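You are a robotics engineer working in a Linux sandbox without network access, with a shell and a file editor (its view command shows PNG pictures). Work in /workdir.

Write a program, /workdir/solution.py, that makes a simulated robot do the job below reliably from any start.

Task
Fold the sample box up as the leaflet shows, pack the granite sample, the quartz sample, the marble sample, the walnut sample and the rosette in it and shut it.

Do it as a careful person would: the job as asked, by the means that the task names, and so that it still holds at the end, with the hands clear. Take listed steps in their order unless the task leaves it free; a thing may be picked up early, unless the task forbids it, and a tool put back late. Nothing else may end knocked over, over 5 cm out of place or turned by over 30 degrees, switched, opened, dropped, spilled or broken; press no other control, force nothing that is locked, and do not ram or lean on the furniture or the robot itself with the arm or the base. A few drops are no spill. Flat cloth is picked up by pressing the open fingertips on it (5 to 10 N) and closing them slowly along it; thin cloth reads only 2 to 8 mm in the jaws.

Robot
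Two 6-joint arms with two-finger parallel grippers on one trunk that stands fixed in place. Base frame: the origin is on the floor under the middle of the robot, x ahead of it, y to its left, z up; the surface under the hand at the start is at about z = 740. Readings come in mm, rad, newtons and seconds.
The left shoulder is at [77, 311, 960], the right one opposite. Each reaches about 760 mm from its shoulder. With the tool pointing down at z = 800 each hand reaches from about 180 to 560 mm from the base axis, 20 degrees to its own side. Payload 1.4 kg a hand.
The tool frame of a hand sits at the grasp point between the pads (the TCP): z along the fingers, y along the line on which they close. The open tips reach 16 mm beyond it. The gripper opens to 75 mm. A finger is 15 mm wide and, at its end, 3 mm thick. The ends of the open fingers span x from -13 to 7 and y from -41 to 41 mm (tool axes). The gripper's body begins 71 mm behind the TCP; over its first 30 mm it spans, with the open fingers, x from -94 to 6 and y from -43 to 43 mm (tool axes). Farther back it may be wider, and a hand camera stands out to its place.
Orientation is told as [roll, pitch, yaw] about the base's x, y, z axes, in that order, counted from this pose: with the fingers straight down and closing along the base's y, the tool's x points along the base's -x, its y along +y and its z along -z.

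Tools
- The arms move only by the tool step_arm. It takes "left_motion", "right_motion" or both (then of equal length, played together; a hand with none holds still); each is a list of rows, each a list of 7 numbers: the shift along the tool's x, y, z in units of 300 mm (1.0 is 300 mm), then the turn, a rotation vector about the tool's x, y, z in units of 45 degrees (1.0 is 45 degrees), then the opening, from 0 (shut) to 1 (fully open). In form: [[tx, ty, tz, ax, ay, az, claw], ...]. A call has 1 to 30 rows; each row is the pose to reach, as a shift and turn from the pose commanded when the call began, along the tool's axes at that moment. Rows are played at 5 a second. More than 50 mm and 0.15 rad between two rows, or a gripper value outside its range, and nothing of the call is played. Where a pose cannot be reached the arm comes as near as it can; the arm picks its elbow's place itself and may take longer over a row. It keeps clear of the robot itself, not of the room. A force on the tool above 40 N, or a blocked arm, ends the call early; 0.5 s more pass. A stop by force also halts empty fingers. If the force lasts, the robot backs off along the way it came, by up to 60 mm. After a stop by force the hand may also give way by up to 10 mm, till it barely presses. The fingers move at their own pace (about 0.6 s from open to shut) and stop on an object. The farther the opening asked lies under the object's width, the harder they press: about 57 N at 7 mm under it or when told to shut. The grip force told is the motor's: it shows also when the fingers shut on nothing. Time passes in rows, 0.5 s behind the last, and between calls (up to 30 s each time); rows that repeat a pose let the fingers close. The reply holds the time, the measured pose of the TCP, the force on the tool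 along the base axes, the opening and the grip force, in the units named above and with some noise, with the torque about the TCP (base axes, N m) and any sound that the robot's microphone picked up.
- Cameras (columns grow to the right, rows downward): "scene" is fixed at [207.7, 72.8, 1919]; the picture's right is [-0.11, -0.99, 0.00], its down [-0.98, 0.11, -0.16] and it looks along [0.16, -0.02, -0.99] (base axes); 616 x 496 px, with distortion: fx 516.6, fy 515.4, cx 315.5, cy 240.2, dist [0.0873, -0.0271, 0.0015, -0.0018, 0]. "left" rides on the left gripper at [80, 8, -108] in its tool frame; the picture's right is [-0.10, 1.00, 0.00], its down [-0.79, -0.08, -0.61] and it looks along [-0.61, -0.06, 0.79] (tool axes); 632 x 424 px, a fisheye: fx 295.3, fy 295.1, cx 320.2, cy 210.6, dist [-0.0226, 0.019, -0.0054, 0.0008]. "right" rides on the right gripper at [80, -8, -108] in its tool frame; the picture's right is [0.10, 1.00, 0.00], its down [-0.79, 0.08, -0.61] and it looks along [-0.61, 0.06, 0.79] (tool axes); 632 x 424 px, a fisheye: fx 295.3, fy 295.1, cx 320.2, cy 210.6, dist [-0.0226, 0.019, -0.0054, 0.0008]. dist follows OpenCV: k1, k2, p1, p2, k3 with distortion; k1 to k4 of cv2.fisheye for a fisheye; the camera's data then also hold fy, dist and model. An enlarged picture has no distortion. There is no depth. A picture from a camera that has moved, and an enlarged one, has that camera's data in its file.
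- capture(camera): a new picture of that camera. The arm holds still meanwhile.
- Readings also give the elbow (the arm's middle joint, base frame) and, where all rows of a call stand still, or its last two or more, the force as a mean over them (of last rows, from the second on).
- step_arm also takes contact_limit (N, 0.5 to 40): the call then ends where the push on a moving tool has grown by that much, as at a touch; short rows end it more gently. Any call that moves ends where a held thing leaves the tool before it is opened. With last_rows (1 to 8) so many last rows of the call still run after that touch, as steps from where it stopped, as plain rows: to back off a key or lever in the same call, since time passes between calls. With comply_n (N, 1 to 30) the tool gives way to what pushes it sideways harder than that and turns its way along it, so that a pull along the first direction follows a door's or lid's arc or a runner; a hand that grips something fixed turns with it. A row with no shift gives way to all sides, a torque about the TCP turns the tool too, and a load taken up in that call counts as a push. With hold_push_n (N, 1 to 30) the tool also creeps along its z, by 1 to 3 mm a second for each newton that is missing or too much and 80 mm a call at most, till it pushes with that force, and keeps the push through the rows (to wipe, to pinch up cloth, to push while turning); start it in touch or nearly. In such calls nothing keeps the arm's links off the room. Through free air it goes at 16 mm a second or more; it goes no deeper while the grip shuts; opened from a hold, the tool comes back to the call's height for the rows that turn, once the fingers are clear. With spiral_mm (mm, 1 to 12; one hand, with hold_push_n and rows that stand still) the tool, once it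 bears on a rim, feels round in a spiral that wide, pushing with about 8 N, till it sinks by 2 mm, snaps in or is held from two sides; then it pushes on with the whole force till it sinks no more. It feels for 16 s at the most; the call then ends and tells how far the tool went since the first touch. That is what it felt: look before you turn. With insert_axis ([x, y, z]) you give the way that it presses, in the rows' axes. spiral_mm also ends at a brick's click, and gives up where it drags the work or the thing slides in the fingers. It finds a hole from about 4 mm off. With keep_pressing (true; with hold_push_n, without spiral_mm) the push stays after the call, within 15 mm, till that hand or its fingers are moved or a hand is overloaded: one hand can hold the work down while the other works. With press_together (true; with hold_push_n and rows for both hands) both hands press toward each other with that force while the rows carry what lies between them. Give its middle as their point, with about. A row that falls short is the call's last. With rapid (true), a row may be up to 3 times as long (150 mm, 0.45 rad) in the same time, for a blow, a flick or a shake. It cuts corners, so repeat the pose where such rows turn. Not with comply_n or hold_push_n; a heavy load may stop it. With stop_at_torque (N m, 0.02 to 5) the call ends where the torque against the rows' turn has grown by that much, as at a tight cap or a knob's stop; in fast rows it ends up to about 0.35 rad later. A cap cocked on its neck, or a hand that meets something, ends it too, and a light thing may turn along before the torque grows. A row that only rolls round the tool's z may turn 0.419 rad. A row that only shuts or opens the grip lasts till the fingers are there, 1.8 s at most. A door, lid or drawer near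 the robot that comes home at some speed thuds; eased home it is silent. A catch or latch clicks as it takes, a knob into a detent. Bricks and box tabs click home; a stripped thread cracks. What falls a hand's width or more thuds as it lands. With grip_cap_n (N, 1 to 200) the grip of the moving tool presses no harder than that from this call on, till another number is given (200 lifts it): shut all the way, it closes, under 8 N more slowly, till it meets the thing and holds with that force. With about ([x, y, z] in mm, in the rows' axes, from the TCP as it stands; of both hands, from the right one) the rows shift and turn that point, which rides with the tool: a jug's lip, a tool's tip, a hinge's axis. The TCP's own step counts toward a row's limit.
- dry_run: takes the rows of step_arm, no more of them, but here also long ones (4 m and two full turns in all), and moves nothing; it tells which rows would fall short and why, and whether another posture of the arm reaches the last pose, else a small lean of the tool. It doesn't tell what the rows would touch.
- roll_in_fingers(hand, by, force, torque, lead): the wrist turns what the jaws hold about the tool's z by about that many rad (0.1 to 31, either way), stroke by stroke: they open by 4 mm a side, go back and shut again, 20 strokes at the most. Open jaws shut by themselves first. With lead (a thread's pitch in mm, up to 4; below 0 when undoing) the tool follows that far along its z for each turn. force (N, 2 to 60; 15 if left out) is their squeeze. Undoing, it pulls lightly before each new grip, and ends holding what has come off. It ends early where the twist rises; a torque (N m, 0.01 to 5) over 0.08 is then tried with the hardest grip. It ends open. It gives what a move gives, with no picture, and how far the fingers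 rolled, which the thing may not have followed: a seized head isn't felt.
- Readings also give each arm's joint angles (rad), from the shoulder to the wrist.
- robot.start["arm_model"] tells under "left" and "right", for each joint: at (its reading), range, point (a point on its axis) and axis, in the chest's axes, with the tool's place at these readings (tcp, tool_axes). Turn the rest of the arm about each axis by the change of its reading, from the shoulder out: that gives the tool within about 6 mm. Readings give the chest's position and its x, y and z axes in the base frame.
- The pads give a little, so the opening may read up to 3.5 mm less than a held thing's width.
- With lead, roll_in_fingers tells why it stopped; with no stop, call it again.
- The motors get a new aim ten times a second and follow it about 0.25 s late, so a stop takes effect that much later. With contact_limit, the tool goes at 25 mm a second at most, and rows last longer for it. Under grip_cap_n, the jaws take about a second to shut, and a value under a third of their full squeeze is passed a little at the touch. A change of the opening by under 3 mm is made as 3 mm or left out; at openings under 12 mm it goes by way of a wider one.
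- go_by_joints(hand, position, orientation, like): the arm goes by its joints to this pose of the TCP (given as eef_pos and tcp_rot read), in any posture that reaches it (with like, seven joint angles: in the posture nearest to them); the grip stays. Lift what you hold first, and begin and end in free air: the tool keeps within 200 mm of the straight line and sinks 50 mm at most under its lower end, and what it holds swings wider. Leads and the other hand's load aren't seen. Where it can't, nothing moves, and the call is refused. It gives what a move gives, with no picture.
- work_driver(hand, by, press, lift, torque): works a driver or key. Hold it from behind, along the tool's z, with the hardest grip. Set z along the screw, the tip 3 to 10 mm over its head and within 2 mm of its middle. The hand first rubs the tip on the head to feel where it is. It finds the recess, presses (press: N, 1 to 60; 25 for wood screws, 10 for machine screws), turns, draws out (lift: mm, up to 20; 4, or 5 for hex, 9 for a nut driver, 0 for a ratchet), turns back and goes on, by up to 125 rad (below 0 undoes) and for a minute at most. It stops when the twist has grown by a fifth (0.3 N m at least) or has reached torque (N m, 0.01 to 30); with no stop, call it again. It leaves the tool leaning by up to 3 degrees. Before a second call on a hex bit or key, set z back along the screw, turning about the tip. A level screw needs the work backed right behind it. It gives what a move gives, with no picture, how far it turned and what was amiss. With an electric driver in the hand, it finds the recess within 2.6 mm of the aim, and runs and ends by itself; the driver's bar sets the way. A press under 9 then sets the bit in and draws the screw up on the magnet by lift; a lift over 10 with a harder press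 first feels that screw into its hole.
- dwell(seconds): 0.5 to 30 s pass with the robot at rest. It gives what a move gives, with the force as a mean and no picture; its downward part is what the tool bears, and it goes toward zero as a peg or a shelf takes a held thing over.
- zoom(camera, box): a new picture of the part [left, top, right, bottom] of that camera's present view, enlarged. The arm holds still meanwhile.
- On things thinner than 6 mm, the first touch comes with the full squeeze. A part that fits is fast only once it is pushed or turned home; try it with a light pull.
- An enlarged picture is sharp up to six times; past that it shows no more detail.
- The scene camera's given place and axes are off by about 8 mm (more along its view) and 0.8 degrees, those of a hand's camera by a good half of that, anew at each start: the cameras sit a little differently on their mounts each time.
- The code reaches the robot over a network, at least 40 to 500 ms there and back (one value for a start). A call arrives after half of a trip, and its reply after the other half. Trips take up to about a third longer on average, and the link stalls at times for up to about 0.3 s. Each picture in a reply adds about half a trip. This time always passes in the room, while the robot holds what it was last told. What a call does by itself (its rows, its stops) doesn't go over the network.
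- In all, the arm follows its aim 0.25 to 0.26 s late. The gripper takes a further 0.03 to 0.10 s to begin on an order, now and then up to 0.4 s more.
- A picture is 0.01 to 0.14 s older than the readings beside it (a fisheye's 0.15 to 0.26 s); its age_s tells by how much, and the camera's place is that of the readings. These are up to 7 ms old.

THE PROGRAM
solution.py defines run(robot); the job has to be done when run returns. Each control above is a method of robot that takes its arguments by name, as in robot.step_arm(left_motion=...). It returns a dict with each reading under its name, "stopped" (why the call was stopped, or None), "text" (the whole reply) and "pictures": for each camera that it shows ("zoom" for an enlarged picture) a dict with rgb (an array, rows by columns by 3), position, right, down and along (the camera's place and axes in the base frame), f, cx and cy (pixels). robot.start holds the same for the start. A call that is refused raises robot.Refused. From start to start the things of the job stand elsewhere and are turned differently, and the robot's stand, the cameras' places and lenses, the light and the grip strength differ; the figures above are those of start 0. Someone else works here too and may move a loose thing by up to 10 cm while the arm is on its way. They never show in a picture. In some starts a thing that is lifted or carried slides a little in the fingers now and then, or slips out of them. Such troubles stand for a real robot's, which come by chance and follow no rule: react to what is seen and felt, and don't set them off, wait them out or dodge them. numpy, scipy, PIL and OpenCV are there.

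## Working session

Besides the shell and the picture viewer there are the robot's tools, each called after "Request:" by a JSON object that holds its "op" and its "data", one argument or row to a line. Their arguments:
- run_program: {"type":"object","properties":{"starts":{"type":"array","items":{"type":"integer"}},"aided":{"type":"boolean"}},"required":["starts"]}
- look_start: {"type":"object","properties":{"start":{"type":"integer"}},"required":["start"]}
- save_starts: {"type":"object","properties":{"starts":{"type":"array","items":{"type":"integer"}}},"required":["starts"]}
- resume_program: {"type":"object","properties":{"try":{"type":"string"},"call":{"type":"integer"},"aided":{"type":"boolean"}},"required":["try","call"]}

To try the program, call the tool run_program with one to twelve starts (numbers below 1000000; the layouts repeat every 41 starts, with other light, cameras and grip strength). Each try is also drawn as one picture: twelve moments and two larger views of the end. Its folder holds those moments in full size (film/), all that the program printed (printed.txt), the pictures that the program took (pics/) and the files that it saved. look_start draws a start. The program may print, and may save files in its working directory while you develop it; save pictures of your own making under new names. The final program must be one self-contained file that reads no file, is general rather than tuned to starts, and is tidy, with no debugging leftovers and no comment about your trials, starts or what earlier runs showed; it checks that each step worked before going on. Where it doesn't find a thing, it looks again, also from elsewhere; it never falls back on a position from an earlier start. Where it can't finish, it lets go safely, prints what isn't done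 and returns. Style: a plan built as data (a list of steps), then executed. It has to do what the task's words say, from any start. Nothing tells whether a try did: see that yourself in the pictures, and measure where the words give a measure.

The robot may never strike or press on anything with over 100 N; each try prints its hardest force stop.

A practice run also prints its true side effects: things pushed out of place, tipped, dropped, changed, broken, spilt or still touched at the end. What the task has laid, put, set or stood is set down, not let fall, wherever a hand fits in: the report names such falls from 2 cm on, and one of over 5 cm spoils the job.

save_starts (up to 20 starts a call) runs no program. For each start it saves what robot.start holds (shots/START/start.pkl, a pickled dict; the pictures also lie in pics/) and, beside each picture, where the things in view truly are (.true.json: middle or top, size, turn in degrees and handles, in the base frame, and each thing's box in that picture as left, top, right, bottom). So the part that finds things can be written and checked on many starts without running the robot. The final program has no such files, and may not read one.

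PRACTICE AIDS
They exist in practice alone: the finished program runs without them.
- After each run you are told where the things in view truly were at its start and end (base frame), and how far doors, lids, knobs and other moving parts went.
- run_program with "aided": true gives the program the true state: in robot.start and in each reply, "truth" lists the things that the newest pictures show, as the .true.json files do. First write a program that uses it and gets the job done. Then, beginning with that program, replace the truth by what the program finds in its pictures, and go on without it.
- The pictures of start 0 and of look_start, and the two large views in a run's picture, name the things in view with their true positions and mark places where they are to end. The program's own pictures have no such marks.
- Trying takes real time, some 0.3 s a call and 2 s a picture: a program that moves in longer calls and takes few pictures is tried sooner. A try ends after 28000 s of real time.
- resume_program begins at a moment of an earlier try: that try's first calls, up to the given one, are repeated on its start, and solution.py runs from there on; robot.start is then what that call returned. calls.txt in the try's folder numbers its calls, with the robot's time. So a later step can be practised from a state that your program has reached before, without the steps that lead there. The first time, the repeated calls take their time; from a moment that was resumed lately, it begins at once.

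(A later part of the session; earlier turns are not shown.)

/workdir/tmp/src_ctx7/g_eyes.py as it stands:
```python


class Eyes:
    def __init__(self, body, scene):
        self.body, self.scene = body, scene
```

```bash
cd /workdir && ls && wc -l src/*.py && cat fin.sh mk.sh
```

```text
blank.py
cal.py
dt.sh
exp
fin.sh
fit.py
kin.py
lg.sh
mk.sh
montage.py
mv.sh
old
pics
pr.sh
runs
shots
show.py
sm.sh
solution.py
src
start0
state
tmp
vis.py
   205 src/a_base.py
   174 src/b_arm.py
   116 src/c_box.py
   119 src/d_view.py
   116 src/dev.py
   683 src/e_strokes.py
   309 src/f_room.py
   471 src/g_eyes.py
   279 src/h_watch.py
   459 src/i_job.py
   148 src/j_plan.py
  3079 total
#!/bin/bash
cd /workdir; (cat src/[a-z]_*.py; printf '\n\ndef run(robot):\n    work(Job(robot))\n') > solution.py; python3 -c "import solution"
#!/bin/bash
cd /workdir; cat src/[a-z]_*.py src/dev.py "$1" > solution.py; python3 -c "import solution"
```

```bash
cd /workdir && cat src/i_job.py
```

```text
# ----------------------------------------------------------------- the job

RAISED = 16.0    # a panel that stands off the table by this angle is easy to fork


class Job(Watch):
    coming, tried = (), 0    # the steps after this one, and the tries at it so far
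    laden = None             # how and where the sample in hand was taken
    upset = False            # whether a try was broken off

    def hover(self, hand, stroke, alone=True):
        """Takes a hand to where a stroke begins and looks; tells whether the box is about where it was thought to be."""
        box, first = self.scene.box, stroke.keys()[0]
        there = self.travel(hand, box @ first.pose, first.gap)
        if there and self.glance(self.look(hand)):
            return True
        self.inspect(hand, alone=alone)
        return differ(box, self.scene.box) < 20 and self.travel(hand, self.scene.box @ first.pose, first.gap)

    def play(self, hand, way, box=None, cap=200):
        return self.body.move({hand: way}, box or self.scene.box, grip_cap_n=cap)

    def tip(self, hand, box, finger=0):
        """Where a fingertip, or the middle between the two, is in the frame of the box."""
        arm = self.arms[hand]
        return box.inv() @ (arm.pose @ (TIP + vec(0, finger * arm.width / 2, 0)))

    def let_go(self):
        """Takes both hands off the work and to their rests, whatever they were doing."""
        self.body.wait(0.6)
        for arm in self.arms.values():
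            arm.aim_at_reading()
            arm.in_doubt = True
        if self.laden:
            self.put_back()
        for hand, arm in self.arms.items():
            if arm.pose.p[2] < TABLE_Z + 90:
                self.play(hand, [To(gap=max(arm.gap, 30), rows=3), To(arm.pose.shifted(70 * UP), speed=80)], Pose())
        self.park()

    def attend(self, step, coming):
        """Works at a step till it is done or its tries are used up; tells whether it is done well enough to go on."""
        self.coming, self.scene.refused = coming, []
        for self.tried in range(step.tries):
            try:
                if self.upset:
                    self.let_go()
                    self.inspect("right", {}, step.leaves)
                self.upset = False
                if step.done(self.scene):
                    break
                self.take_on(step)
            except self.faults as fault:
                print(f"{step.title}: {fault}")
                self.upset = True
        return not self.upset and step.done(self.scene, 6)

    def take_on(self, step):
        print(f"{self.body.clock:.0f} s: {step.title}")
        step.do(self, step)

    # Making room

    def carry(self, hand, handle, boxes):
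        self.park(OTHER[hand])
        if not self.hover(hand, handle):
            return False
        end = boxes[-1]
        way = [to.placed(self.scene.box) for to in handle.land()] + [handle.bear().placed(box) for box in boxes[1:]]
        stop = self.play(hand, way + [handle.at(rows=3).placed(end)], Pose())
        held = self.arms[hand].pose @ handle.at().pose.inv()
        self.scene.box = on_table(*held.p[:2], held.yaw())
        self.play(hand, handle.leave())
        self.inspect(hand)
        return not stop and differ(end, self.scene.box) < 30

    def clear_away(self):
        """Draws one of the samples that lie nearest to the box away from it."""
        scene = self.scene
        nearest = sorted(scene.samples, key=lambda name: norm(scene.box @ card_points(scene.angles) - scene.samples[name].p).min())
        return any(self.slide(name, scene.samples[name].p[1] + 120) for name in nearest)

    def arrange(self, step, berths=None):
        """Finds a hand with room for the step, carrying the box where it must."""
        scene, berths = self.scene, berths or {}
        for attempt in range(6):
            act = step.act(scene.angles)
            cast = scene.cast(act, scene.box)
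            crowds = attempt == 0 and any(scene.berth(name, scene.box) < least for name, least in berths.items())
            if cast.score > (9 if attempt == 0 else -5) and cast.room > 7 and not crowds:
                break
            handles = scene.handles() or cast.room <= TIGHT and Drag.kinds()
            legs = handles and scene.carrying(handles, act, self.wishes(step), berths)
            if legs:
                all(self.carry(*leg) for leg in legs)
            elif cast.room > TIGHT or not self.clear_away():
                break
        else:
            cast = scene.cast(step.act(scene.angles), scene.box)
        if cast.room <= 0:
            raise Trouble("no hand has room for it")
        return cast

    def wishes(self, step):
        angles, acts = self.scene.angles, []
        for before, after in zip([step] + self.coming, self.coming[:3]):
            angles = {**angles, **before.leaves}
            acts.append(after.act(angles))
        return acts

    def begin(self, step):
        """Has the helping hand hold the box and the main hand hover; gives the main hand and the strokes."""
        for _ in range(4):
            cast = self.arrange(step)
            hand, helper = cast.hand, OTHER[cast.hand]
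            strokes = [kinds[i] for kinds, i in zip(step.kinds(self.scene.angles), cast.picks)]
            if len(strokes) == 1:
                self.park(helper)
                if self.hover(hand, strokes[0]):
                    return hand, strokes
                continue
            self.park(hand)
            if self.hover(helper, strokes[1]):
                box, (near, *down) = self.scene.box, strokes[1].land()
                self.play(helper, down, self.home_in(helper, near, box))
                if self.hover(hand, strokes[0], False):
                    return hand, strokes
                self.play(helper, strokes[1].leave(), box)
        raise Trouble("the box does not stay in its place")

    def finish(self, step, hand, stroke, holder=None):
        self.play(hand, stroke.leave())
        if holder:
            self.play(OTHER[hand], holder.leave())
        self.inspect(hand, step.leaves)

    def home_in(self, hand, to, frame, cap=200):
        """Plays a waypoint and makes up for the level miss that the joints' friction leaves; gives the frame that does so."""
        goal = frame @ to.pose.p
        for _ in range(3):
            self.play(hand, [to, To(rows=2)], frame, cap)
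            miss = (goal - self.arms[hand].pose.p) * (1, 1, 0)
            if not 1.2 < norm(miss) < 9:
                break
            frame = frame.shifted(0.7 * miss)
        return frame

    # Folding

    def flip(self, step):
        """Pinches a flat panel by its edge and rolls it off the table."""
        hand, (flip,) = self.begin(step)
        roll, before = 0, self.scene.angles[flip.touches[0]]
        flip.pin_back(12 * (self.scene.slips % 2) * ("side" in flip.touches[0]))
        stop = self.play(hand, flip.land()) or self.play(hand, [To(gap=0)], cap=flip.SQUEEZE)
        if not stop and flip.gripped(self.arms[hand].width):
            for k in (1, 2):
                stop = stop or self.play(hand, flip.roll(roll, k * flip.ROLL / 2), cap=flip.SQUEEZE + k % 2)
                roll = roll if stop else k * flip.ROLL / 2
        self.play(hand, flip.leave(roll))
        self.inspect(hand, step.leaves)
        self.scene.slips = self.scene.slips + 1 if self.scene.angles[flip.touches[0]] < min(before + 5, RAISED) else 0

    def crease(self, step):
        """Forks a panel, bends it over, holds it there till the crease has set and lets it spring back."""
        hand, strokes = self.begin(step)
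        strokes[0].tried = self.tried
        if not self.play(hand, strokes[0].fork() + strokes[0].bend()):
            self.body.wait(4)
        self.finish(step, hand, *strokes)

    def bend(self, step):
        """Creases a panel; one that lies too low for the fork is first raised further."""
        low = self.scene.angles[step.panel] < (22 if self.tried % 2 else RAISED - 3.5)
        return self.flip(step.start) if low else self.crease(step)

    def flatten(self, step):
        """Lays a wing over; one that leans out too far for that is first bent again."""
        return self.crease(step) if step.start.done(self.scene) else self.bend(step.start)

    def back_up(self, hand, roll, gap, load):
        """Plays a waypoint of the beak and moves its aim till the backing fingertip holds the wall upright."""
        for _ in range(4):
            if self.play(hand, [roll.beak(gap, load)]):
                return False
            miss = -84 - self.tip(hand, self.scene.box, roll.side)[1]
            if abs(miss) < 2.5:
                return True
            roll.lead = np.clip(roll.lead + 0.8 * miss, -14, 14)
        return False

    def stand_wall(self, hand, roll):
        """Stands the front wall up and takes it and the inner wall between the fingers."""
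        return (not self.play(hand, roll.land() + roll.stand()) and self.back_up(hand, roll, 70, 0)
                and not self.play(hand, [roll.beak(*how) for how in ((48, 0), (36, 0.25), (24, 0.45), (24, 0.6))])
                and any(self.back_up(hand, roll, 24, load) for load in (0.8, 0.6))
                and self.arms[hand].width < 32 and abs(self.tip(hand, self.scene.box, roll.side)[2] - 38) < 11)

    def reach(self, hand, stroke):
        first = stroke.keys()[0]
        self.travel(hand, self.scene.box @ first.pose, first.gap)

    def roll(self, step):
        """One hand holds the front wall upright while the other tucks the ears behind it; then the inner wall goes over them."""
        hand, (roll, holder, *pinches, second, prop) = self.begin(step)
        first, helper = next(pinch for pinch in pinches if pinch.name != second.name), OTHER[hand]
        if not self.stand_wall(hand, roll):
            self.play(hand, [roll.beak(OPEN, 0)] + (roll.land() + roll.stand())[::-1])
            self.play(helper, holder.leave())
            self.inspect(hand, {name: self.scene.angles[name] for name in ("front wall", "wall top", "inner wall")})
            return
        self.play(helper, holder.leave())
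        sprung = {name: self.scene.angles[name] for name in step.leaves}
        self.scene.angles.update(roll.moves)
        self.reach(helper, first)
        self.play(helper, first.land())
        self.play(helper, first.leave())
        self.reach(helper, second)
        self.play(helper, second.land(10))
        roll.lead = 0
        self.play(hand, roll.roll())
        self.play(helper, second.leave())
        self.reach(helper, prop)
        self.play(helper, prop.fork() + prop.bend())
        self.latch(hand, roll)
        self.play(helper, prop.leave())
        self.play(hand, roll.leave())
        self.inspect(hand, sprung, {**sprung, "front wall": 54, "wall top": 30}, step.leaves)

    def latch(self, hand, roll):
        """Pushes the inner wall down and its tabs into their slots."""
        height, self.body.heard = 60, ""
        for press in (16, 24, 24) + (30,) * 11:
            self.play(hand, [roll.push(height - 5, press), To(rows=2)])
            self.body.wait(1)
            height = self.tip(hand, self.scene.box, -roll.side)[2]
            if height < 35:
                break
        self.press_home(hand, roll)

    def press_home(self, hand, roll):
        """Squeezes the wall and presses on its top by turns, till both tabs have clicked, and then presses the top level."""
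        self.play(hand, [roll.palm(0, 22, rows=6)])
        for _ in range(16):
            self.play(hand, [To(rows=1)])
            self.play(hand, [roll.palm(0, 30)], cap=7)
            self.body.wait(3.5)
            self.scene.tabs_home = self.body.heard.count("click") > 1
            if self.scene.tabs_home:
                self.play(hand, [roll.palm(0, 30, 22, rows=3)])
                self.body.wait(8)
                break

    def press(self, step):
        hand, (press,) = self.begin(step)
        if not self.play(hand, press.land()):
            self.press_home(hand, press)
        self.finish(step, hand, press)

    # Packing

    def note_place(self, name, place):
        """Keeps where a sample is: in the box's frame if it is in the box."""
        scene = self.scene
        scene.samples.pop(name, None)
        scene.packed.pop(name, None)
        if place and place.p[2] > TABLE_Z + 1:
            scene.packed[name] = scene.box.inv() @ place
        elif place:
            scene.samples[name] = scene.last_seen[name] = place

    def reach_for(self, hand, name, stroke):
        """Takes a hand to where a stroke on a sample begins and looks; gives the sample's pose if it is still about there."""
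        place, first = self.scene.whereabouts()[name], stroke.keys()[0]
        self.park(OTHER[hand])
        there = self.travel(hand, place @ first.pose, first.gap)
        seen = self.spot([self.look(hand)], name, place)
        self.note_place(name, seen)
        return seen if there else None

    def search(self, step):
        """Looks for a sample on the table and in the box; if it is in neither, the box is taken from where it may hide it."""
        name, scene = step.sample, self.scene
        self.hunt()
        if name not in scene.samples:
            self.look_in_box(name)
        if name not in scene.whereabouts() and name in scene.last_seen:
            self.arrange(step, {name: 130})

    def look_in_box(self, name):
        """Looks for a sample on the floor of the box and on the other samples."""
        sights = self.inspect("left", {}, {})
        for height in (CARD, CARD + 20):
            if name not in self.scene.packed:
                self.note_place(name, self.spot(sights, name, self.scene.box.shifted(height * UP), 72, 90, 0))

    def slide(self, name, least_y=-999):
        way = self.scene.sliding(name, least_y)
        if way is None:
            return False
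        hand, slide = way
        place = self.reach_for(hand, name, slide)
        if place:
            self.play(hand, slide.draw(), place)
            self.play(hand, slide.leave(), place)
            self.note_place(name, self.spot([self.look(hand)], name, place @ Pose(slide.way * slide.length), 32, 45))
        if name not in self.scene.samples:
            self.hunt()
        stayed = place and name in self.scene.samples and norm(self.scene.samples[name].p - place.p) < slide.length / 3
        self.scene.failed_slide = slide if stayed else None
        return True

    def pack(self, step):
        """Takes a sample to the box; after many tries at it, all samples on the table are looked for anew."""
        name, scene = step.sample, self.scene
        if self.tried % 5 == 4:
            scene.samples = {}
        if name not in scene.whereabouts():
            return self.search(step)
        self.arrange(step)
        grips = self.make_room(step) if name in scene.whereabouts() else None
        if grips and self.pick_up(name, grips[0]):
            self.set_down(name, grips[1])

    def make_room(self, step):
        """The grips for a sample; if there are none, it is drawn to a handier place or the box is taken from its side."""
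        name, scene = step.sample, self.scene
        for berth in (50, 90, 130):
            grips = scene.grips(name)
            if grips or name not in scene.samples or self.slide(name):
                return grips
            self.arrange(step, {name: berth})
        self.clear_away()

    def holds(self, take):
        return -4 < self.arms["left"].width - take.width < 2

    def pick_up(self, name, take):
        place = self.reach_for("left", name, take)
        if not place:
            return False
        self.note_place(name, None)
        self.laden = take, self.home_in("left", take.at(26, take.wide), place)
        self.play("left", [take.at(0, take.wide, speed=80), take.at(0, take.width + 6, rows=2)], self.laden[1])
        self.play("left", [To(gap=0), take.at(0), To(rows=2)], self.laden[1], take.FORCE)
        if self.holds(take):
            self.play("left", [take.at(68, speed=100)], self.laden[1], take.FORCE)
        if not self.holds(take):
            self.put_back()
            self.note_place(name, place)
        return bool(self.laden)

    def put_back(self):
        """Lets go of a sample where it was taken."""
        (take, place), self.laden = self.laden, None
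        if self.arms["left"].width > 30:
            if norm((place @ take.grip.p - self.arms["left"].goal.p)[:2]) > 10:
                self.travel("left", place @ take.at(68).pose, laden=True)
            self.play("left", [take.at(0, speed=80)], place, take.FORCE)
        self.play("left", [To(gap=take.wide, rows=3), take.at(68, take.wide)], place)

    def set_down(self, name, put):
        scene, arm = self.scene, self.arms["left"]
        for _ in range(3):
            self.travel("left", scene.box @ put.keys()[0].pose, laden=True)
            sight = self.look("left")
            if not self.holds(put) or self.glance(sight):
                break
            self.inspect("right", alone=False)
        else:
            return self.put_back()
        if self.holds(put):
            self.grip_as_seen(sight, name, put)
            frame = self.home_in("left", put.at(26, speed=100), scene.box, put.FORCE)
            self.play("left", [put.at(8, speed=60), put.at(-2, speed=40), To(rows=2)], frame, put.FORCE)
        self.laden = None
        if not self.holds(put):
            return self.play("left", [put.at(75, put.width)])
        lies = arm.pose @ put.grip.inv() @ put.place
        self.play("left", [put.at(0, put.width + 7, rows=3), put.at(25, put.width + 7, speed=80), put.at(75, put.width)], frame)
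        sight, meant = self.look("left"), scene.box @ put.place
        seen = self.spot([sight], name, meant)
        if seen and norm(seen.p - meant.p) < 15:
            self.note_place(name, on_table(*lies.p[:2], lies.yaw()).shifted(put.place.p[2] * UP))
        else:
            self.look_in_box(name)

    def grip_as_seen(self, sight, name, put):
        """Makes up for how a sample has slid or tipped in the fingers."""
        meant = sight.arm.pose @ put.grip.inv() @ put.place
        shape = BlockShape(name, None, meant @ Pose(-TABLE_Z * UP))
        along, tip = (0, 4) if PLACES[name][2] == "y" else (1, 5)
        states, doubt = around(np.zeros(6), (along, 15, 3), (3, 9, 3), (tip, 24, 6)), np.full(6, 0.8)
        doubt[[along, 3, tip]] = 4, 2, 4
        state = states[(scores([sight], shape, states, 2) - unlikely(states, doubt).sum(1)).argmax()]
        state = polish([sight], shape, state, state, doubt)[0]
        merit, shown = borne_out([sight], shape, state)
        if merit.sum() > 0.4 * (3 + shown.sum()):
            put.grip = put.place @ (shape.frame @ state_poses(state)).inv() @ sight.arm.pose

    # Shutting

    def bear_on_wall(self, hand, guide):
        """Tells whether the fingertips bear on the top of the front wall; where they have slid off it, they try again."""
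        for _ in range(3):
            _, y, z = self.tip(hand, self.scene.box)
            if z > 47:
                break
            self.play(hand, [guide.at(y, z, rows=2), guide.at(y, 70)])
            guide.lead[1] += 2.5 * np.sign(guide.TOP - y)
            self.play(hand, guide.land())
        guide.lead = np.zeros(3)
        return self.tip(hand, self.scene.box)[2] > 47

    def lower_lid(self, hand, swing, opening, within):
        """Presses on the lid, as hard as it takes to bring it to a slope; tells whether it came there."""
        for _ in range(7):
            if self.play(hand, swing.lower(opening)):
                return False
            miss = swing.opening(self.tip(hand, self.scene.box)) - opening
            if abs(miss) < within:
                return True
            swing.firmer += np.clip(0.09 * miss, -0.8, 0.8)
        return abs(miss) < 2 * within

    def tuck(self, hand, swing, guide, deeper):
        """Pushes the flap in over the front wall and the lid down after it; tells whether the flap has gone in."""
        helper, box = OTHER[hand], self.scene.box
        for _ in range(4):
            self.body.move({helper: [guide.push_in(deeper), To(rows=2)], hand: [swing.hold()]}, box)
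            miss = vec(guide.along, guide.IN + deeper, guide.HIGH) - self.tip(helper, box)
            if abs(miss[1]) < 2:
                break
            guide.lead += 0.9 * miss * (0, 1, 1)
        self.play(hand, swing.tuck())
        guide.lead = np.zeros(3)
        return -10 < swing.opening(self.tip(hand, box)) < 12

    def shut(self, step):
        """One hand swings the lid over; the other holds the box and then pushes the flap in behind the front wall."""
        hand, (swing, guide) = self.begin(step)
        helper, sprung = OTHER[hand], {name: self.scene.angles[name] for name in step.leaves}
        if not self.bear_on_wall(helper, guide):
            self.play(helper, guide.leave())
            return self.inspect(hand)
        tucked, over = False, not self.play(hand, swing.fork() + swing.bend()) and self.lower_lid(hand, swing, 43, 3.5)
        for k, deeper in enumerate((2, 5, 8) if over else ()):
            self.play(helper, guide.make_way()[k > 0:])
            self.lower_lid(hand, swing, 33, 6)
            tucked = self.lower_lid(hand, swing, 24, 2.5) and self.tuck(hand, swing, guide, deeper)
            if tucked:
                break
        self.play(helper, guide.make_way()[1:] + guide.leave()[1:])
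        if tucked:
            self.play(hand, swing.press())
        self.play(hand, swing.leave())
        self.inspect(hand, sprung, {"back wall": 86, "lid": 70, "lid flap": 76}, step.leaves)
```

```bash
cd /workdir && ./fin.sh; sed -n 150,279p src/h_watch.py; grep -n "refused" src/*.py; grep -n "def find_samples" -A48 src/g_eyes.py
```

```text
        spaced = q / (q.std(0) + 8)
        for _ in range(8):
            picks.append(norm(spaced[:, None] - spaced[picks]).min(1).argmax())
        return [(hand, tools[i]) for i in sorted(set(picks[1:]), key=lambda i: q[i, 5])]

    # Following the box

    def vantage(self, hand, doubt, used):
        """The pose from which a hand's camera would tell most of what is in doubt, and how much doubt it would leave."""
        arm, state = self.arms[hand], box_state(self.scene)
        moved = self.shape.outline(state + np.r_[[0 * state], 0.01 * np.eye(len(state))], self.scene.box @ vec(9, 9, 900), 2)[0]
        shifts = np.clip((moved[1:] - moved[0]) / 0.01, -6, 6)
        share = (norm(shifts) * (doubt / WANTED)[:, None])[6:].sum(0) + 1e-6
        tools = self.viewpoints(hand, (np.average(moved[0], 0, share) + moved[0].mean(0)) / 2, 250, 430)
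        if not len(tools.p):
            return np.inf, hand, next(pose for h, pose in OVERVIEWS[len(used) % 2] if h == hand)
        weight, out = self.view_from(hand, tools, SLIM)
        J = np.einsum("knj,hnj->hnk", shifts, out)
        left = np.diagonal(np.linalg.inv(np.swapaxes(J * weight[..., None], 1, 2) @ J + np.diag(doubt ** -2.0)), 0, 1, 2)
        cost = (left / WANTED ** 2).sum(1) - weight.sum(1) / 20 + np.abs(joints_for(hand, tools) - arm.q_goal).sum(1) / 500
        cost += sum(3 * np.exp(-(norm((tools @ arm.mount.p) - sight.pose.p) / 110) ** 2) for sight in used)
        return cost.min(), hand, tools[cost.argmin()]

    def adopt(self, state, left):
        self.scene.box, self.doubt = on_table(*state[:3]), left[6:]
        self.scene.angles.update({name: angle if angle > 1.5 or name == "lid" else 0.0 for name, angle in zip(JOINTED, state[6:])})
        if latched(self.scene.angles):
            self.scene.angles.update(LATCHED)

    def guess(self, outcome):
        """The state that the box has if the work has left these angles, and the doubt about it."""
        angles = {**self.scene.angles, **outcome}
        creep = np.array([25 if name in outcome else 3 if abs(angles[name]) > 3 else 0.8 for name in JOINTED])
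        doubt = np.minimum(np.hypot(self.doubt, creep), np.where(creep > 3, 25, 5.9))
        doubt[[latched(angles) and name in LATCHED for name in JOINTED]] = 0.3
        return np.r_[state_of(self.scene.box), [angles[name] for name in JOINTED]], np.r_[POSE_DOUBT * (2, 2, 2, 1, 1, 1), doubt]

    def inspect(self, hand, *outcomes, alone=True):
        """Finds the box again after it was worked on. Each outcome has angles that the work may have left;
        the first is the one that takes most room."""
        outcomes, sights = outcomes or ({},), []
        if alone:
            self.park(OTHER[hand])
        guesses = [self.guess(outcome) for outcome in outcomes]
        self.scene.angles.update(outcomes[0])
        left, needed = guesses[0][1], [0, 1, 2] + [6 + JOINTED.index(name) for name in outcomes[0]]
        for attempt in range(7):
            _, hand, pose = min((self.vantage(h, left, sights) for h in (HANDS if alone and attempt else [hand])), key=lambda v: v[0])
            if alone:
                self.park(OTHER[hand])
            sights.append(self.look_from(hand, pose))
            if len(sights) < min(len(outcomes), 2):
                continue
            state, left, share, _ = max((follow_box(sights[-2:], self.shape, *guess, NEARBY) for guess in guesses), key=lambda fit: fit[3])
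            if share < 0.55:
                wider = np.r_[30, 30, 8, POSE_DOUBT[3:], np.full(len(JOINTED), 4.0 * attempt)]
                guesses = [(prior, np.maximum(doubt, wider)) for prior, doubt in guesses]
                left = guesses[0][1]
                if alone and attempt in (2, 4):
                    self.look_round(guesses, OVERVIEWS[attempt // 4])
                continue
            self.adopt(state, left)
            if (left[needed] < 1.7 * WANTED[needed]).all() or attempt > 1:
                return sights
        raise Trouble("the box is not to be made out")

    def look_round(self, guesses, views):
        """Looks the whole table over for the box and moves the guesses to where it is found."""
        sights = self.tour(views)
        state, _, share, _ = max((follow_box(sights, self.shape, *guess, ANYWHERE) for guess in guesses), key=lambda fit: fit[3])
        if share > 0.45:
            self.scene.box = on_table(*state[:3])
            for prior, _ in guesses:
                prior[:3] = state[:3]

    def glance(self, sight):
        """Sets the box's pose right by a look from near by; tells whether it was about where it was thought to be."""
        state, _, share, _ = follow_box([sight], self.shape, box_state(self.scene), np.r_[POSE_DOUBT, np.clip(self.doubt, 0.5, 3)])
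        if share > 0.5:
            self.scene.box = on_table(*state[:3])
        return share > 0.5

    # Following the samples

    def shown(self, hand, cameras, spots):
        """How well a hand's camera at each of these poses would show spots on the table."""
        scene, lens, eyes = self.scene, self.lenses[hand], cameras.p[:, None]
        seen = sample(past_gripper(lens, self.arms[hand].mount, SLIM + 30), lens.project(spots, cameras[:, None]))
        hidden = through(eyes, spots, *CHEST) | [self.shape.hides(eye, spots) | scene.behind_leaflet(eye, spots) for eye in cameras.p]
        rays = eyes - spots
        return seen * ~hidden * np.minimum(unit(rays)[..., 2] * (400 / norm(rays)) ** 2, 1)

    def next_view(self, names, sights):
        """The hand and the pose that would best show where these samples may lie and no picture has shown them."""
        scene, spots = self.scene, FIELD[::7, ::7].reshape(-1, 3)
        spots = spots[(outside(spots[:, :2], *scene.corners) < 0) & (norm(spots - SHOULDER["left"]) < 820)]
        chance = 0.04 + sum(np.exp(-(norm(spots - scene.last_seen[name].p) / 110) ** 2) for name in names if name in scene.last_seen)
        chance = chance * ~self.shape.hides(scene.box.p + 3000 * UP, spots - 4 * UP) + 0.1 * chance
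        for sight in sights:
            chance = chance * (1 - 0.7 * self.shown(sight.arm.name, sight.pose[None], spots)[0])
        views = [(0, *OVERVIEWS[0][len(sights) % 4])]
        for hand, target in product(HANDS, spots[self.dice.choice(len(spots), 2, p=chance ** 2 / (chance ** 2).sum())]):
            tools = self.viewpoints(hand, target, 250, 460)[:30]
            if len(tools.p):
                gain = self.shown(hand, tools @ self.arms[hand].mount, spots) @ chance
                views.append((gain.max(), hand, tools[gain.argmax()]))
        return max(views, key=lambda view: view[0])[1:]

    def hunt(self, sights=()):
        """Looks for the samples whose places are not known: first near where they last were, then all over the table."""
        scene, sights = self.scene, list(sights)
        names = [name for name in SAMPLES if name not in scene.packed]
        for attempt in range(5):
            for _ in range(2 if attempt or not sights else 0):
                sights += self.tour([self.next_view([name for name in names if name not in scene.samples], sights)])
            masks = [sight.clear_of(self.shape.hides, scene.behind_leaflet) for sight in sights]
            scene.samples.update(find_samples(sights, masks, scene.corners, names, self.shape.hides, scene.samples))
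            scene.last_seen.update(scene.samples)
            if len(scene.samples) == len(names):
                return

    def spot(self, sights, name, place, far=16, turn=15, deep=10):
        """The pose of a sample that is thought to lie near a place, or None. It is set lower where it looks smaller than it should."""
        height = max(place.p[2] - TABLE_Z, 0)
        others = [(self.scene.box @ p).p[:2] for n, p in self.scene.packed.items() if n != name and height < 10]
        shape = BlockShape(name, self.shape.hides, Pose(height * UP))
        state, score, share = fit_block(sights, shape, state_of(place), far, turn, others, deep)
        if height > 1:
            return on_table(*state[:3]).shifted(height * UP) if share > 0.4 and score > 3 else None
        return on_table(*state[:3]).shifted(np.clip(0.6 * state[3] + 2, -4, 0) * UP) if share > 0.5 and score > 6 else None
src/f_room.py:96:        self.refused = []                     # poses that a hand has failed to get to
src/f_room.py:151:        return sum((norm(poses.p - pose.p) < 30) & ((poses.R * pose.R).sum((-1, -2)) > 2.9) for pose in self.refused)
src/h_watch.py:70:            self.scene.refused.append(goal)
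src/i_job.py:45:        self.coming, self.scene.refused = coming, []
383:def find_samples(sights, masks, corners, names, hides, known):
384-    """The poses of those of the named samples that lie on the table; one that is still at its known place keeps that."""
385-    found = []
386-    for middle in find_lumps(sights, masks, corners)[:len(names) + 4]:
387-        round_it = vec(*middle, TABLE_Z + 20) + 30 * np.r_[np.eye(3)[:2], -np.eye(3)[:2]]
388-        near = [s for s in sights if s.sees(round_it).all() and not hides(s.pose.p, round_it).any()]
389-        near = sorted(near, key=lambda s: norm(s.pose.p - round_it[0]))[:3]
390-        fits = {SAMPLES[name]: name for name in names if near}
391-        fits = {size: fit_block(near, BlockShape(name, hides), vec(*middle, 0, 0, 0, 0), 28, 45 if size[0] == size[1] else 90)
392-                for size, name in fits.items()}
393-        for name in names if near else ():
394-            state, score, _ = fits[SAMPLES[name]]
395-            unlike = (((top_colour(near, state_poses(state)) - COLOURS[name]) / COLOUR_DOUBT) ** 2).sum()
396-            if score > 4.5 * len(near) and unlike < 30:
397-                found.append((score / len(near) - 2 * np.log1p(unlike) - 3 * (name in known), name, on_table(*state[:3])))
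398-    places = {name: place for name, place in known.items() if any(norm(place.p - fit[2].p) < 25 for fit in found)}
399-    for _, name, place in sorted(found, key=lambda f: -f[0]):
400-        if name not in places and all(norm(place.p - other.p) > 44 for other in places.values()):
401-            places[name] = place
402-    return places
403-
404-
405-NEARBY, ANYWHERE = ((0, 144, 12), (1, 144, 12), (2, 45, 5)), ((0, 400, 20), (1, 800, 20), (2, 175, 10))
406-
407-
408-def rough_places(sights, scene, prior, ranges):
409-    """The states round a prior at which the box covers the most white and the least wood."""
410-    states, card = around(prior, *ranges), card_points(dict(zip(JOINTED, prior[6:])))
411-    states = states[outside(states[:, :2], *scene.corners) <= max(outside(prior[:2], *scene.corners), 0)]
412-    shown, fit = [s.clear_of(scene.behind_leaflet) * (s.white - 2 * s.table) for s in sights], []
413-    for part in np.array_split(states, len(states) // 3000 + 1):
414-        places = state_poses(part).spread(card[::len(card) // 110])
415-        values = sum(s.at(image, places) for s, image in zip(sights, shown))
416-        fit.append(np.where(outside(places[..., :2], *scene.corners) < 0, values, values / 2).sum(1))
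417-    return peaks(states, np.concatenate(fit), (2.1 * ranges[0][2], 2.2 * ranges[2][2]), 5 if ranges is NEARBY else 12)
418-
419-
420-def follow_box(sights, shape, prior, doubt, wide=()):
421-    """Fits the box to pictures, searching for it over the ranges in `wide`; gives its state, the doubt that is left,
422-    the share of its edges that is borne out and a score."""
423-    starts, found = [prior] + (rough_places(sights, shape.scene, prior, wide) if wide else []), []
424-    for start in starts:
425-        states = around(start, (0, 20, 4), (1, 20, 4), (2, 6, 2))
426-        fit = scores(sights, Rigid(shape, start), states, 3, 2) - unlikely(states[:, :3] - prior[:3], doubt[:3]).sum(1)
427-        found.append((fit.max(), states[fit.argmax()]))
428-    best = None
429-    for rough, state in sorted(found, key=lambda f: -f[0])[:2]:
430-        if best and (rough < 0.6 * max(f[0] for f in found) or norm(state[:2] - best[1][:2]) < 6):
431-            break
```

```bash
cd /workdir && cat src/j_plan.py; sed -n 20,110p src/f_room.py
```

```text
# ---------------------------------------------------------------- the plan

class Step:
    """One step of the plan: what does it, its strokes (the main one first), the angles that it is to leave and the least ones."""

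    vital = True      # whether the steps after it need it
    spare = False     # whether it only makes good what the steps before it may have left amiss

    def __init__(self, title, do, kinds, leaves, least, tries=4):
        self.title, self.do, self.kinds, self.leaves, self.least, self.tries = title, do, kinds, leaves, least, tries

    def act(self, angles):
        return Act(angles, *self.kinds(angles))

    def done(self, scene, margin=0):
        return all(scene.angles[name] >= angle - margin for name, angle in self.least.items())


class BendStep(Step):
    def __init__(self, title, panel, least, tops=(124,)):
        super().__init__(title, Job.bend, lambda angles: [Bend.kinds(panel, angles, tops)], {panel: 70}, {panel: least}, 8)
        self.panel = panel
        self.start = Step(title, Job.flip, lambda angles: [Flip.kinds(panel, angles)], {panel: 18}, {panel: RAISED}, 12)


class RollStep(Step):
    def __init__(self):
        leaves = {**LATCHED, "back wall": 39, "right back ear": 85, "left back ear": 85}
        super().__init__("roll the inner wall in", Job.roll, self.strokes, leaves, {}, 8)

    @staticmethod
    def strokes(angles):
        right, left = (Pinch.kinds(side + " side", angles, (95,), (-50, -25, -10, 10, 25, 50)) for side in SIDES)
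        return [Roll.kinds(angles), Hold.kinds((20, 40), 27), right, left, right + left, Prop.kinds(angles)]

    def done(self, scene, margin=0):
        return latched(scene.angles)


class PressStep(Step):
    vital, spare = False, True

    def __init__(self):
        super().__init__("press the tabs home", Job.press, lambda angles: [Press.kinds(angles)], {}, {}, 4)

    def done(self, scene, margin=0):
        return scene.tabs_home


class HeaveStep(Step):
    def __init__(self, least, spare=False):
        super().__init__("lift the back wall", Job.crease, lambda angles: [Heave.kinds(angles), Hold.kinds((-40, -10))],
                         {"back wall": 34}, {"back wall": least})
        self.spare = spare


class PackStep(Step):
    vital = False

    def __init__(self, name):
        super().__init__(f"pack the {name}", Job.pack, lambda angles: [Put.kinds(name)], {}, {}, 12)
        self.sample = name

    def done(self, scene, margin=0):
        return self.sample in scene.packed if margin else scene.stowed(self.sample)


class ShutStep(Step):
    def __init__(self):
        super().__init__("shut the lid", Job.shut, lambda angles: [Swing.kinds(angles), Guide.kinds()],
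                         {"back wall": 90, "lid": 91, "lid flap": 88}, {}, 5)

    def done(self, scene, margin=0):
        return scene.angles["back wall"] + scene.angles["lid"] > 176


def bend_steps(*how):
    step = BendStep(*how)
    return [step.start, step]


def wing_steps(name):
    start, bend = bend_steps(f"crease the {name}", name, 65)
    flatten = Step(f"crease the {name} well", Job.flatten, lambda angles: [Flatten.kinds(name)], {name: 95}, {name: 88}, 6)
    flatten.start = bend
    return [start, bend, flatten]


def ear_step(name):
    rest = 72 if "back" in name else 63
    return Step(f"fold the {name} in", Job.crease, lambda angles: [Twist.kinds(name, angles), Hold.kinds((-25, 0, 25))],
                {name: rest}, {name: rest - 5})


def make_plan(sides):
    plan = []
    for side in sides:
        plan += bend_steps(f"fold the {side} side up", side + " side", 48, (124, 100))
    plan += [BendStep(f"crease the {side} side well", side + " side", 65) for side in sides]
    plan += bend_steps("crease the inner wall", "inner wall", 58)
    for side in sides:
        plan += wing_steps(side + " lid wing")
    plan += bend_steps("crease the lid flap", "lid flap", 60)
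    plan += [ear_step(f"{side} {end} ear") for end in ("front", "back") for side in sides]
    plan += [HeaveStep(29),
             Step("fold the back wall up", Job.crease, lambda angles: [Shove.kinds(angles), Hold.kinds((-58, -45), 28)],
                  {"back wall": 44}, {"back wall": 40}),
             Step("fold the front wall up", Job.crease, lambda angles: [Raise.kinds(angles), Hold.kinds((10, 35))],
                  {"front wall": 36, "inner wall": 54}, {"front wall": 26}),
             RollStep(), PressStep(), HeaveStep(22, spare=True)]
    return plan + [PackStep(name) for name in SAMPLES] + [ShutStep()]


def side_order(scene):
    """The sides of the box, the one that the hands reach better first."""
    def ease(side):
        flip, bend = bend_steps("", side + " side", 0, (124, 100))
        return min(scene.cast(flip.act(scene.angles), scene.box).score, scene.cast(bend.act({**scene.angles, **flip.leaves}), scene.box).score)

    return sorted(SIDES, key=ease, reverse=True)


def execute(job, plan):
    """Works through the plan; gives the steps that are not done."""
    undone = []
    for i, step in enumerate(plan):
        if not job.attend(step, [later for later in plan[i + 1:] if not later.spare]):
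            if step.vital:
                return undone + plan[i:]
            undone.append(step)
    return undone


def work(job):
    try:
        job.survey()
        undone = execute(job, make_plan(side_order(job.scene)))
    except job.faults as fault:
        print(f"cannot begin: {fault}")
        undone = make_plan(list(SIDES))
    if undone:
        job.let_go()
        print("Not done: " + "; ".join(dict.fromkeys(step.title for step in undone)) + ".")
    else:
        job.park()
        print("The box is folded, packed and shut.")
    links = [knuckle - 56 * axes[..., 4, :], knuckle, wrist + (knuckle - wrist) / 6] + [wrist + k * (elbow - wrist) for k in (0.33, 0.6, 0.9)]
    return np.concatenate([tool_at(hand, q).spread(HAND_BALLS[:, :3]), np.stack(links, -2)], -2)


def outside(points, low, high):
    d = np.maximum(low - points, points - high)
    return norm(np.maximum(d, 0)) + np.minimum(d.max(-1), 0)


def through(eye, points, low, high):
    """Whether the lines of sight to these points pass through a block."""
    ray = points - eye + 1e-6
    a, b = (low - eye) / ray, (high - eye) / ray
    first, last = np.minimum(a, b).max(-1), np.maximum(a, b).min(-1)
    return (first < last) & (first < 1) & (last > 0)


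def apart(a, b):
    """The gap between two arms' balls."""
    return (norm(a[..., :, None, :] - b[..., None, :, :]) - BALL_RADII[:, None] - BALL_RADII).min((-1, -2))


def off_hand(points, gap, solid=False):
    """How far points, given in the tool's frame, lie from the hand; if `solid`, also from the space between its fingers."""
    x, y, z = points[..., 0], np.abs(points[..., 1]), points[..., 2]
    flare, thick = np.interp(z, (-52, -35, 16), (-98, -57, -6)), np.interp(z, (-55, -12, 16), (25, 8, 3))
    finger = np.max([x - 6, 0.7 * (flare - x), z - 16, -71 - z, gap / 2 - y - 99 * solid, y - gap / 2 - thick], 0)
    wrist = np.maximum(np.hypot(x + 44, y) - 40, np.abs(z + 160) - 60)
    return np.min([finger, wrist, outside(points, vec(-94, -43, -101), vec(6, 43, -71)),
                   outside(points, vec(0, -32, -130), vec(102, 32, -92))], 0)


class Choice:
    """The kinds of one stroke, with the room that each has among the panels at these sets of angles."""

    def __init__(self, strokes, *states):
        self.strokes, self.first = strokes, strokes[0]
        keys = [s.keys() for s in strokes]
        self.poses = Pose.stack([Pose.stack([k.pose for k in way]) for way in keys])
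        self.pushes = np.array([[k.wrench(k.pose) for k in way] for way in keys]).reshape(len(keys), -1, 2, 3)
        self.gaps = np.array([[k.gap or 0.0 for k in way] for way in keys])
        self.cost = np.array([s.cost for s in strokes])
        card = {}
        for touches in {s.touches for s in strokes}:
            points = np.concatenate([np.zeros((0, 3))] + [card_points(angles, touches) for angles in states])
            card[touches] = np.r_[points[points[:, 2] > 6], [(0, 0, -999)]]
        camera = self.poses.spread(np.array([(102, y, -92) for y in (-32, 32)]))[..., 2].min((1, 2))
        gaps = [off_hand(self.poses[i].inv().spread(card[s.touches]), self.gaps[i, :, None]).min() for i, s in enumerate(strokes)]
        self.clear = np.minimum(2 * camera - 10, 10 + 3 * (np.array(gaps) - self.first.slack))


class Act:
    """A stroke of one hand and what the other hand does meanwhile."""

    def __init__(self, angles, main, *helping):
        moved = {**angles, **main[0].moves}
        self.choices = [Choice(main, angles)] + [Choice(strokes, angles, moved) for strokes in helping]


class Cast:
    """A hand for an act, and which kind of each of its strokes to take."""

    def __init__(self, score=-99.0, room=-99.0, hand=None, picks=()):
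        self.score, self.room, self.hand, self.picks = score, room, hand, picks


class Scene:
    """What is known of the table and the things on it."""

    def __init__(self, arms):
        self.arms = arms
        self.corners = self.edge = self.leaflet = self.box = None    # the table's corners, and its near edge
        self.angles = dict.fromkeys(PANELS, 0.0)
        self.samples, self.packed = {}, {}    # poses on the table, and in the frame of the box
        self.last_seen = {}                   # where each sample last lay on the table
        self.slips = 0                        # how often in a row a rim has slipped from the fingers
        self.refused = []                     # poses that a hand has failed to get to
        self.failed_slide = None              # the last slide, if it has left its sample where it was
        self.tabs_home = False

    def off_furniture(self, points):
        return np.minimum(outside(points, *CHEST), outside(self.leaflet.inv() @ points, *LEAFLET) if self.leaflet else 999)

    def behind_leaflet(self, eye, points):
        board = self.leaflet.inv()
        return through(board @ eye, board @ points, LEAFLET[0] * (1, 1, 0) - 8, LEAFLET[1] + 8)

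    def off_samples(self, points, without=()):
        """The level distance from the samples on the table, for points that are low enough to meet them."""
        gaps = [norm(points[..., :2] - place.p[:2]) - SAMPLE_RADIUS for name, place in self.samples.items() if name not in without]
        return np.where(points[..., 2] < TABLE_Z + 35, np.min(gaps + [np.full(points.shape[:-1], 999.0)], 0), 999.0)
```

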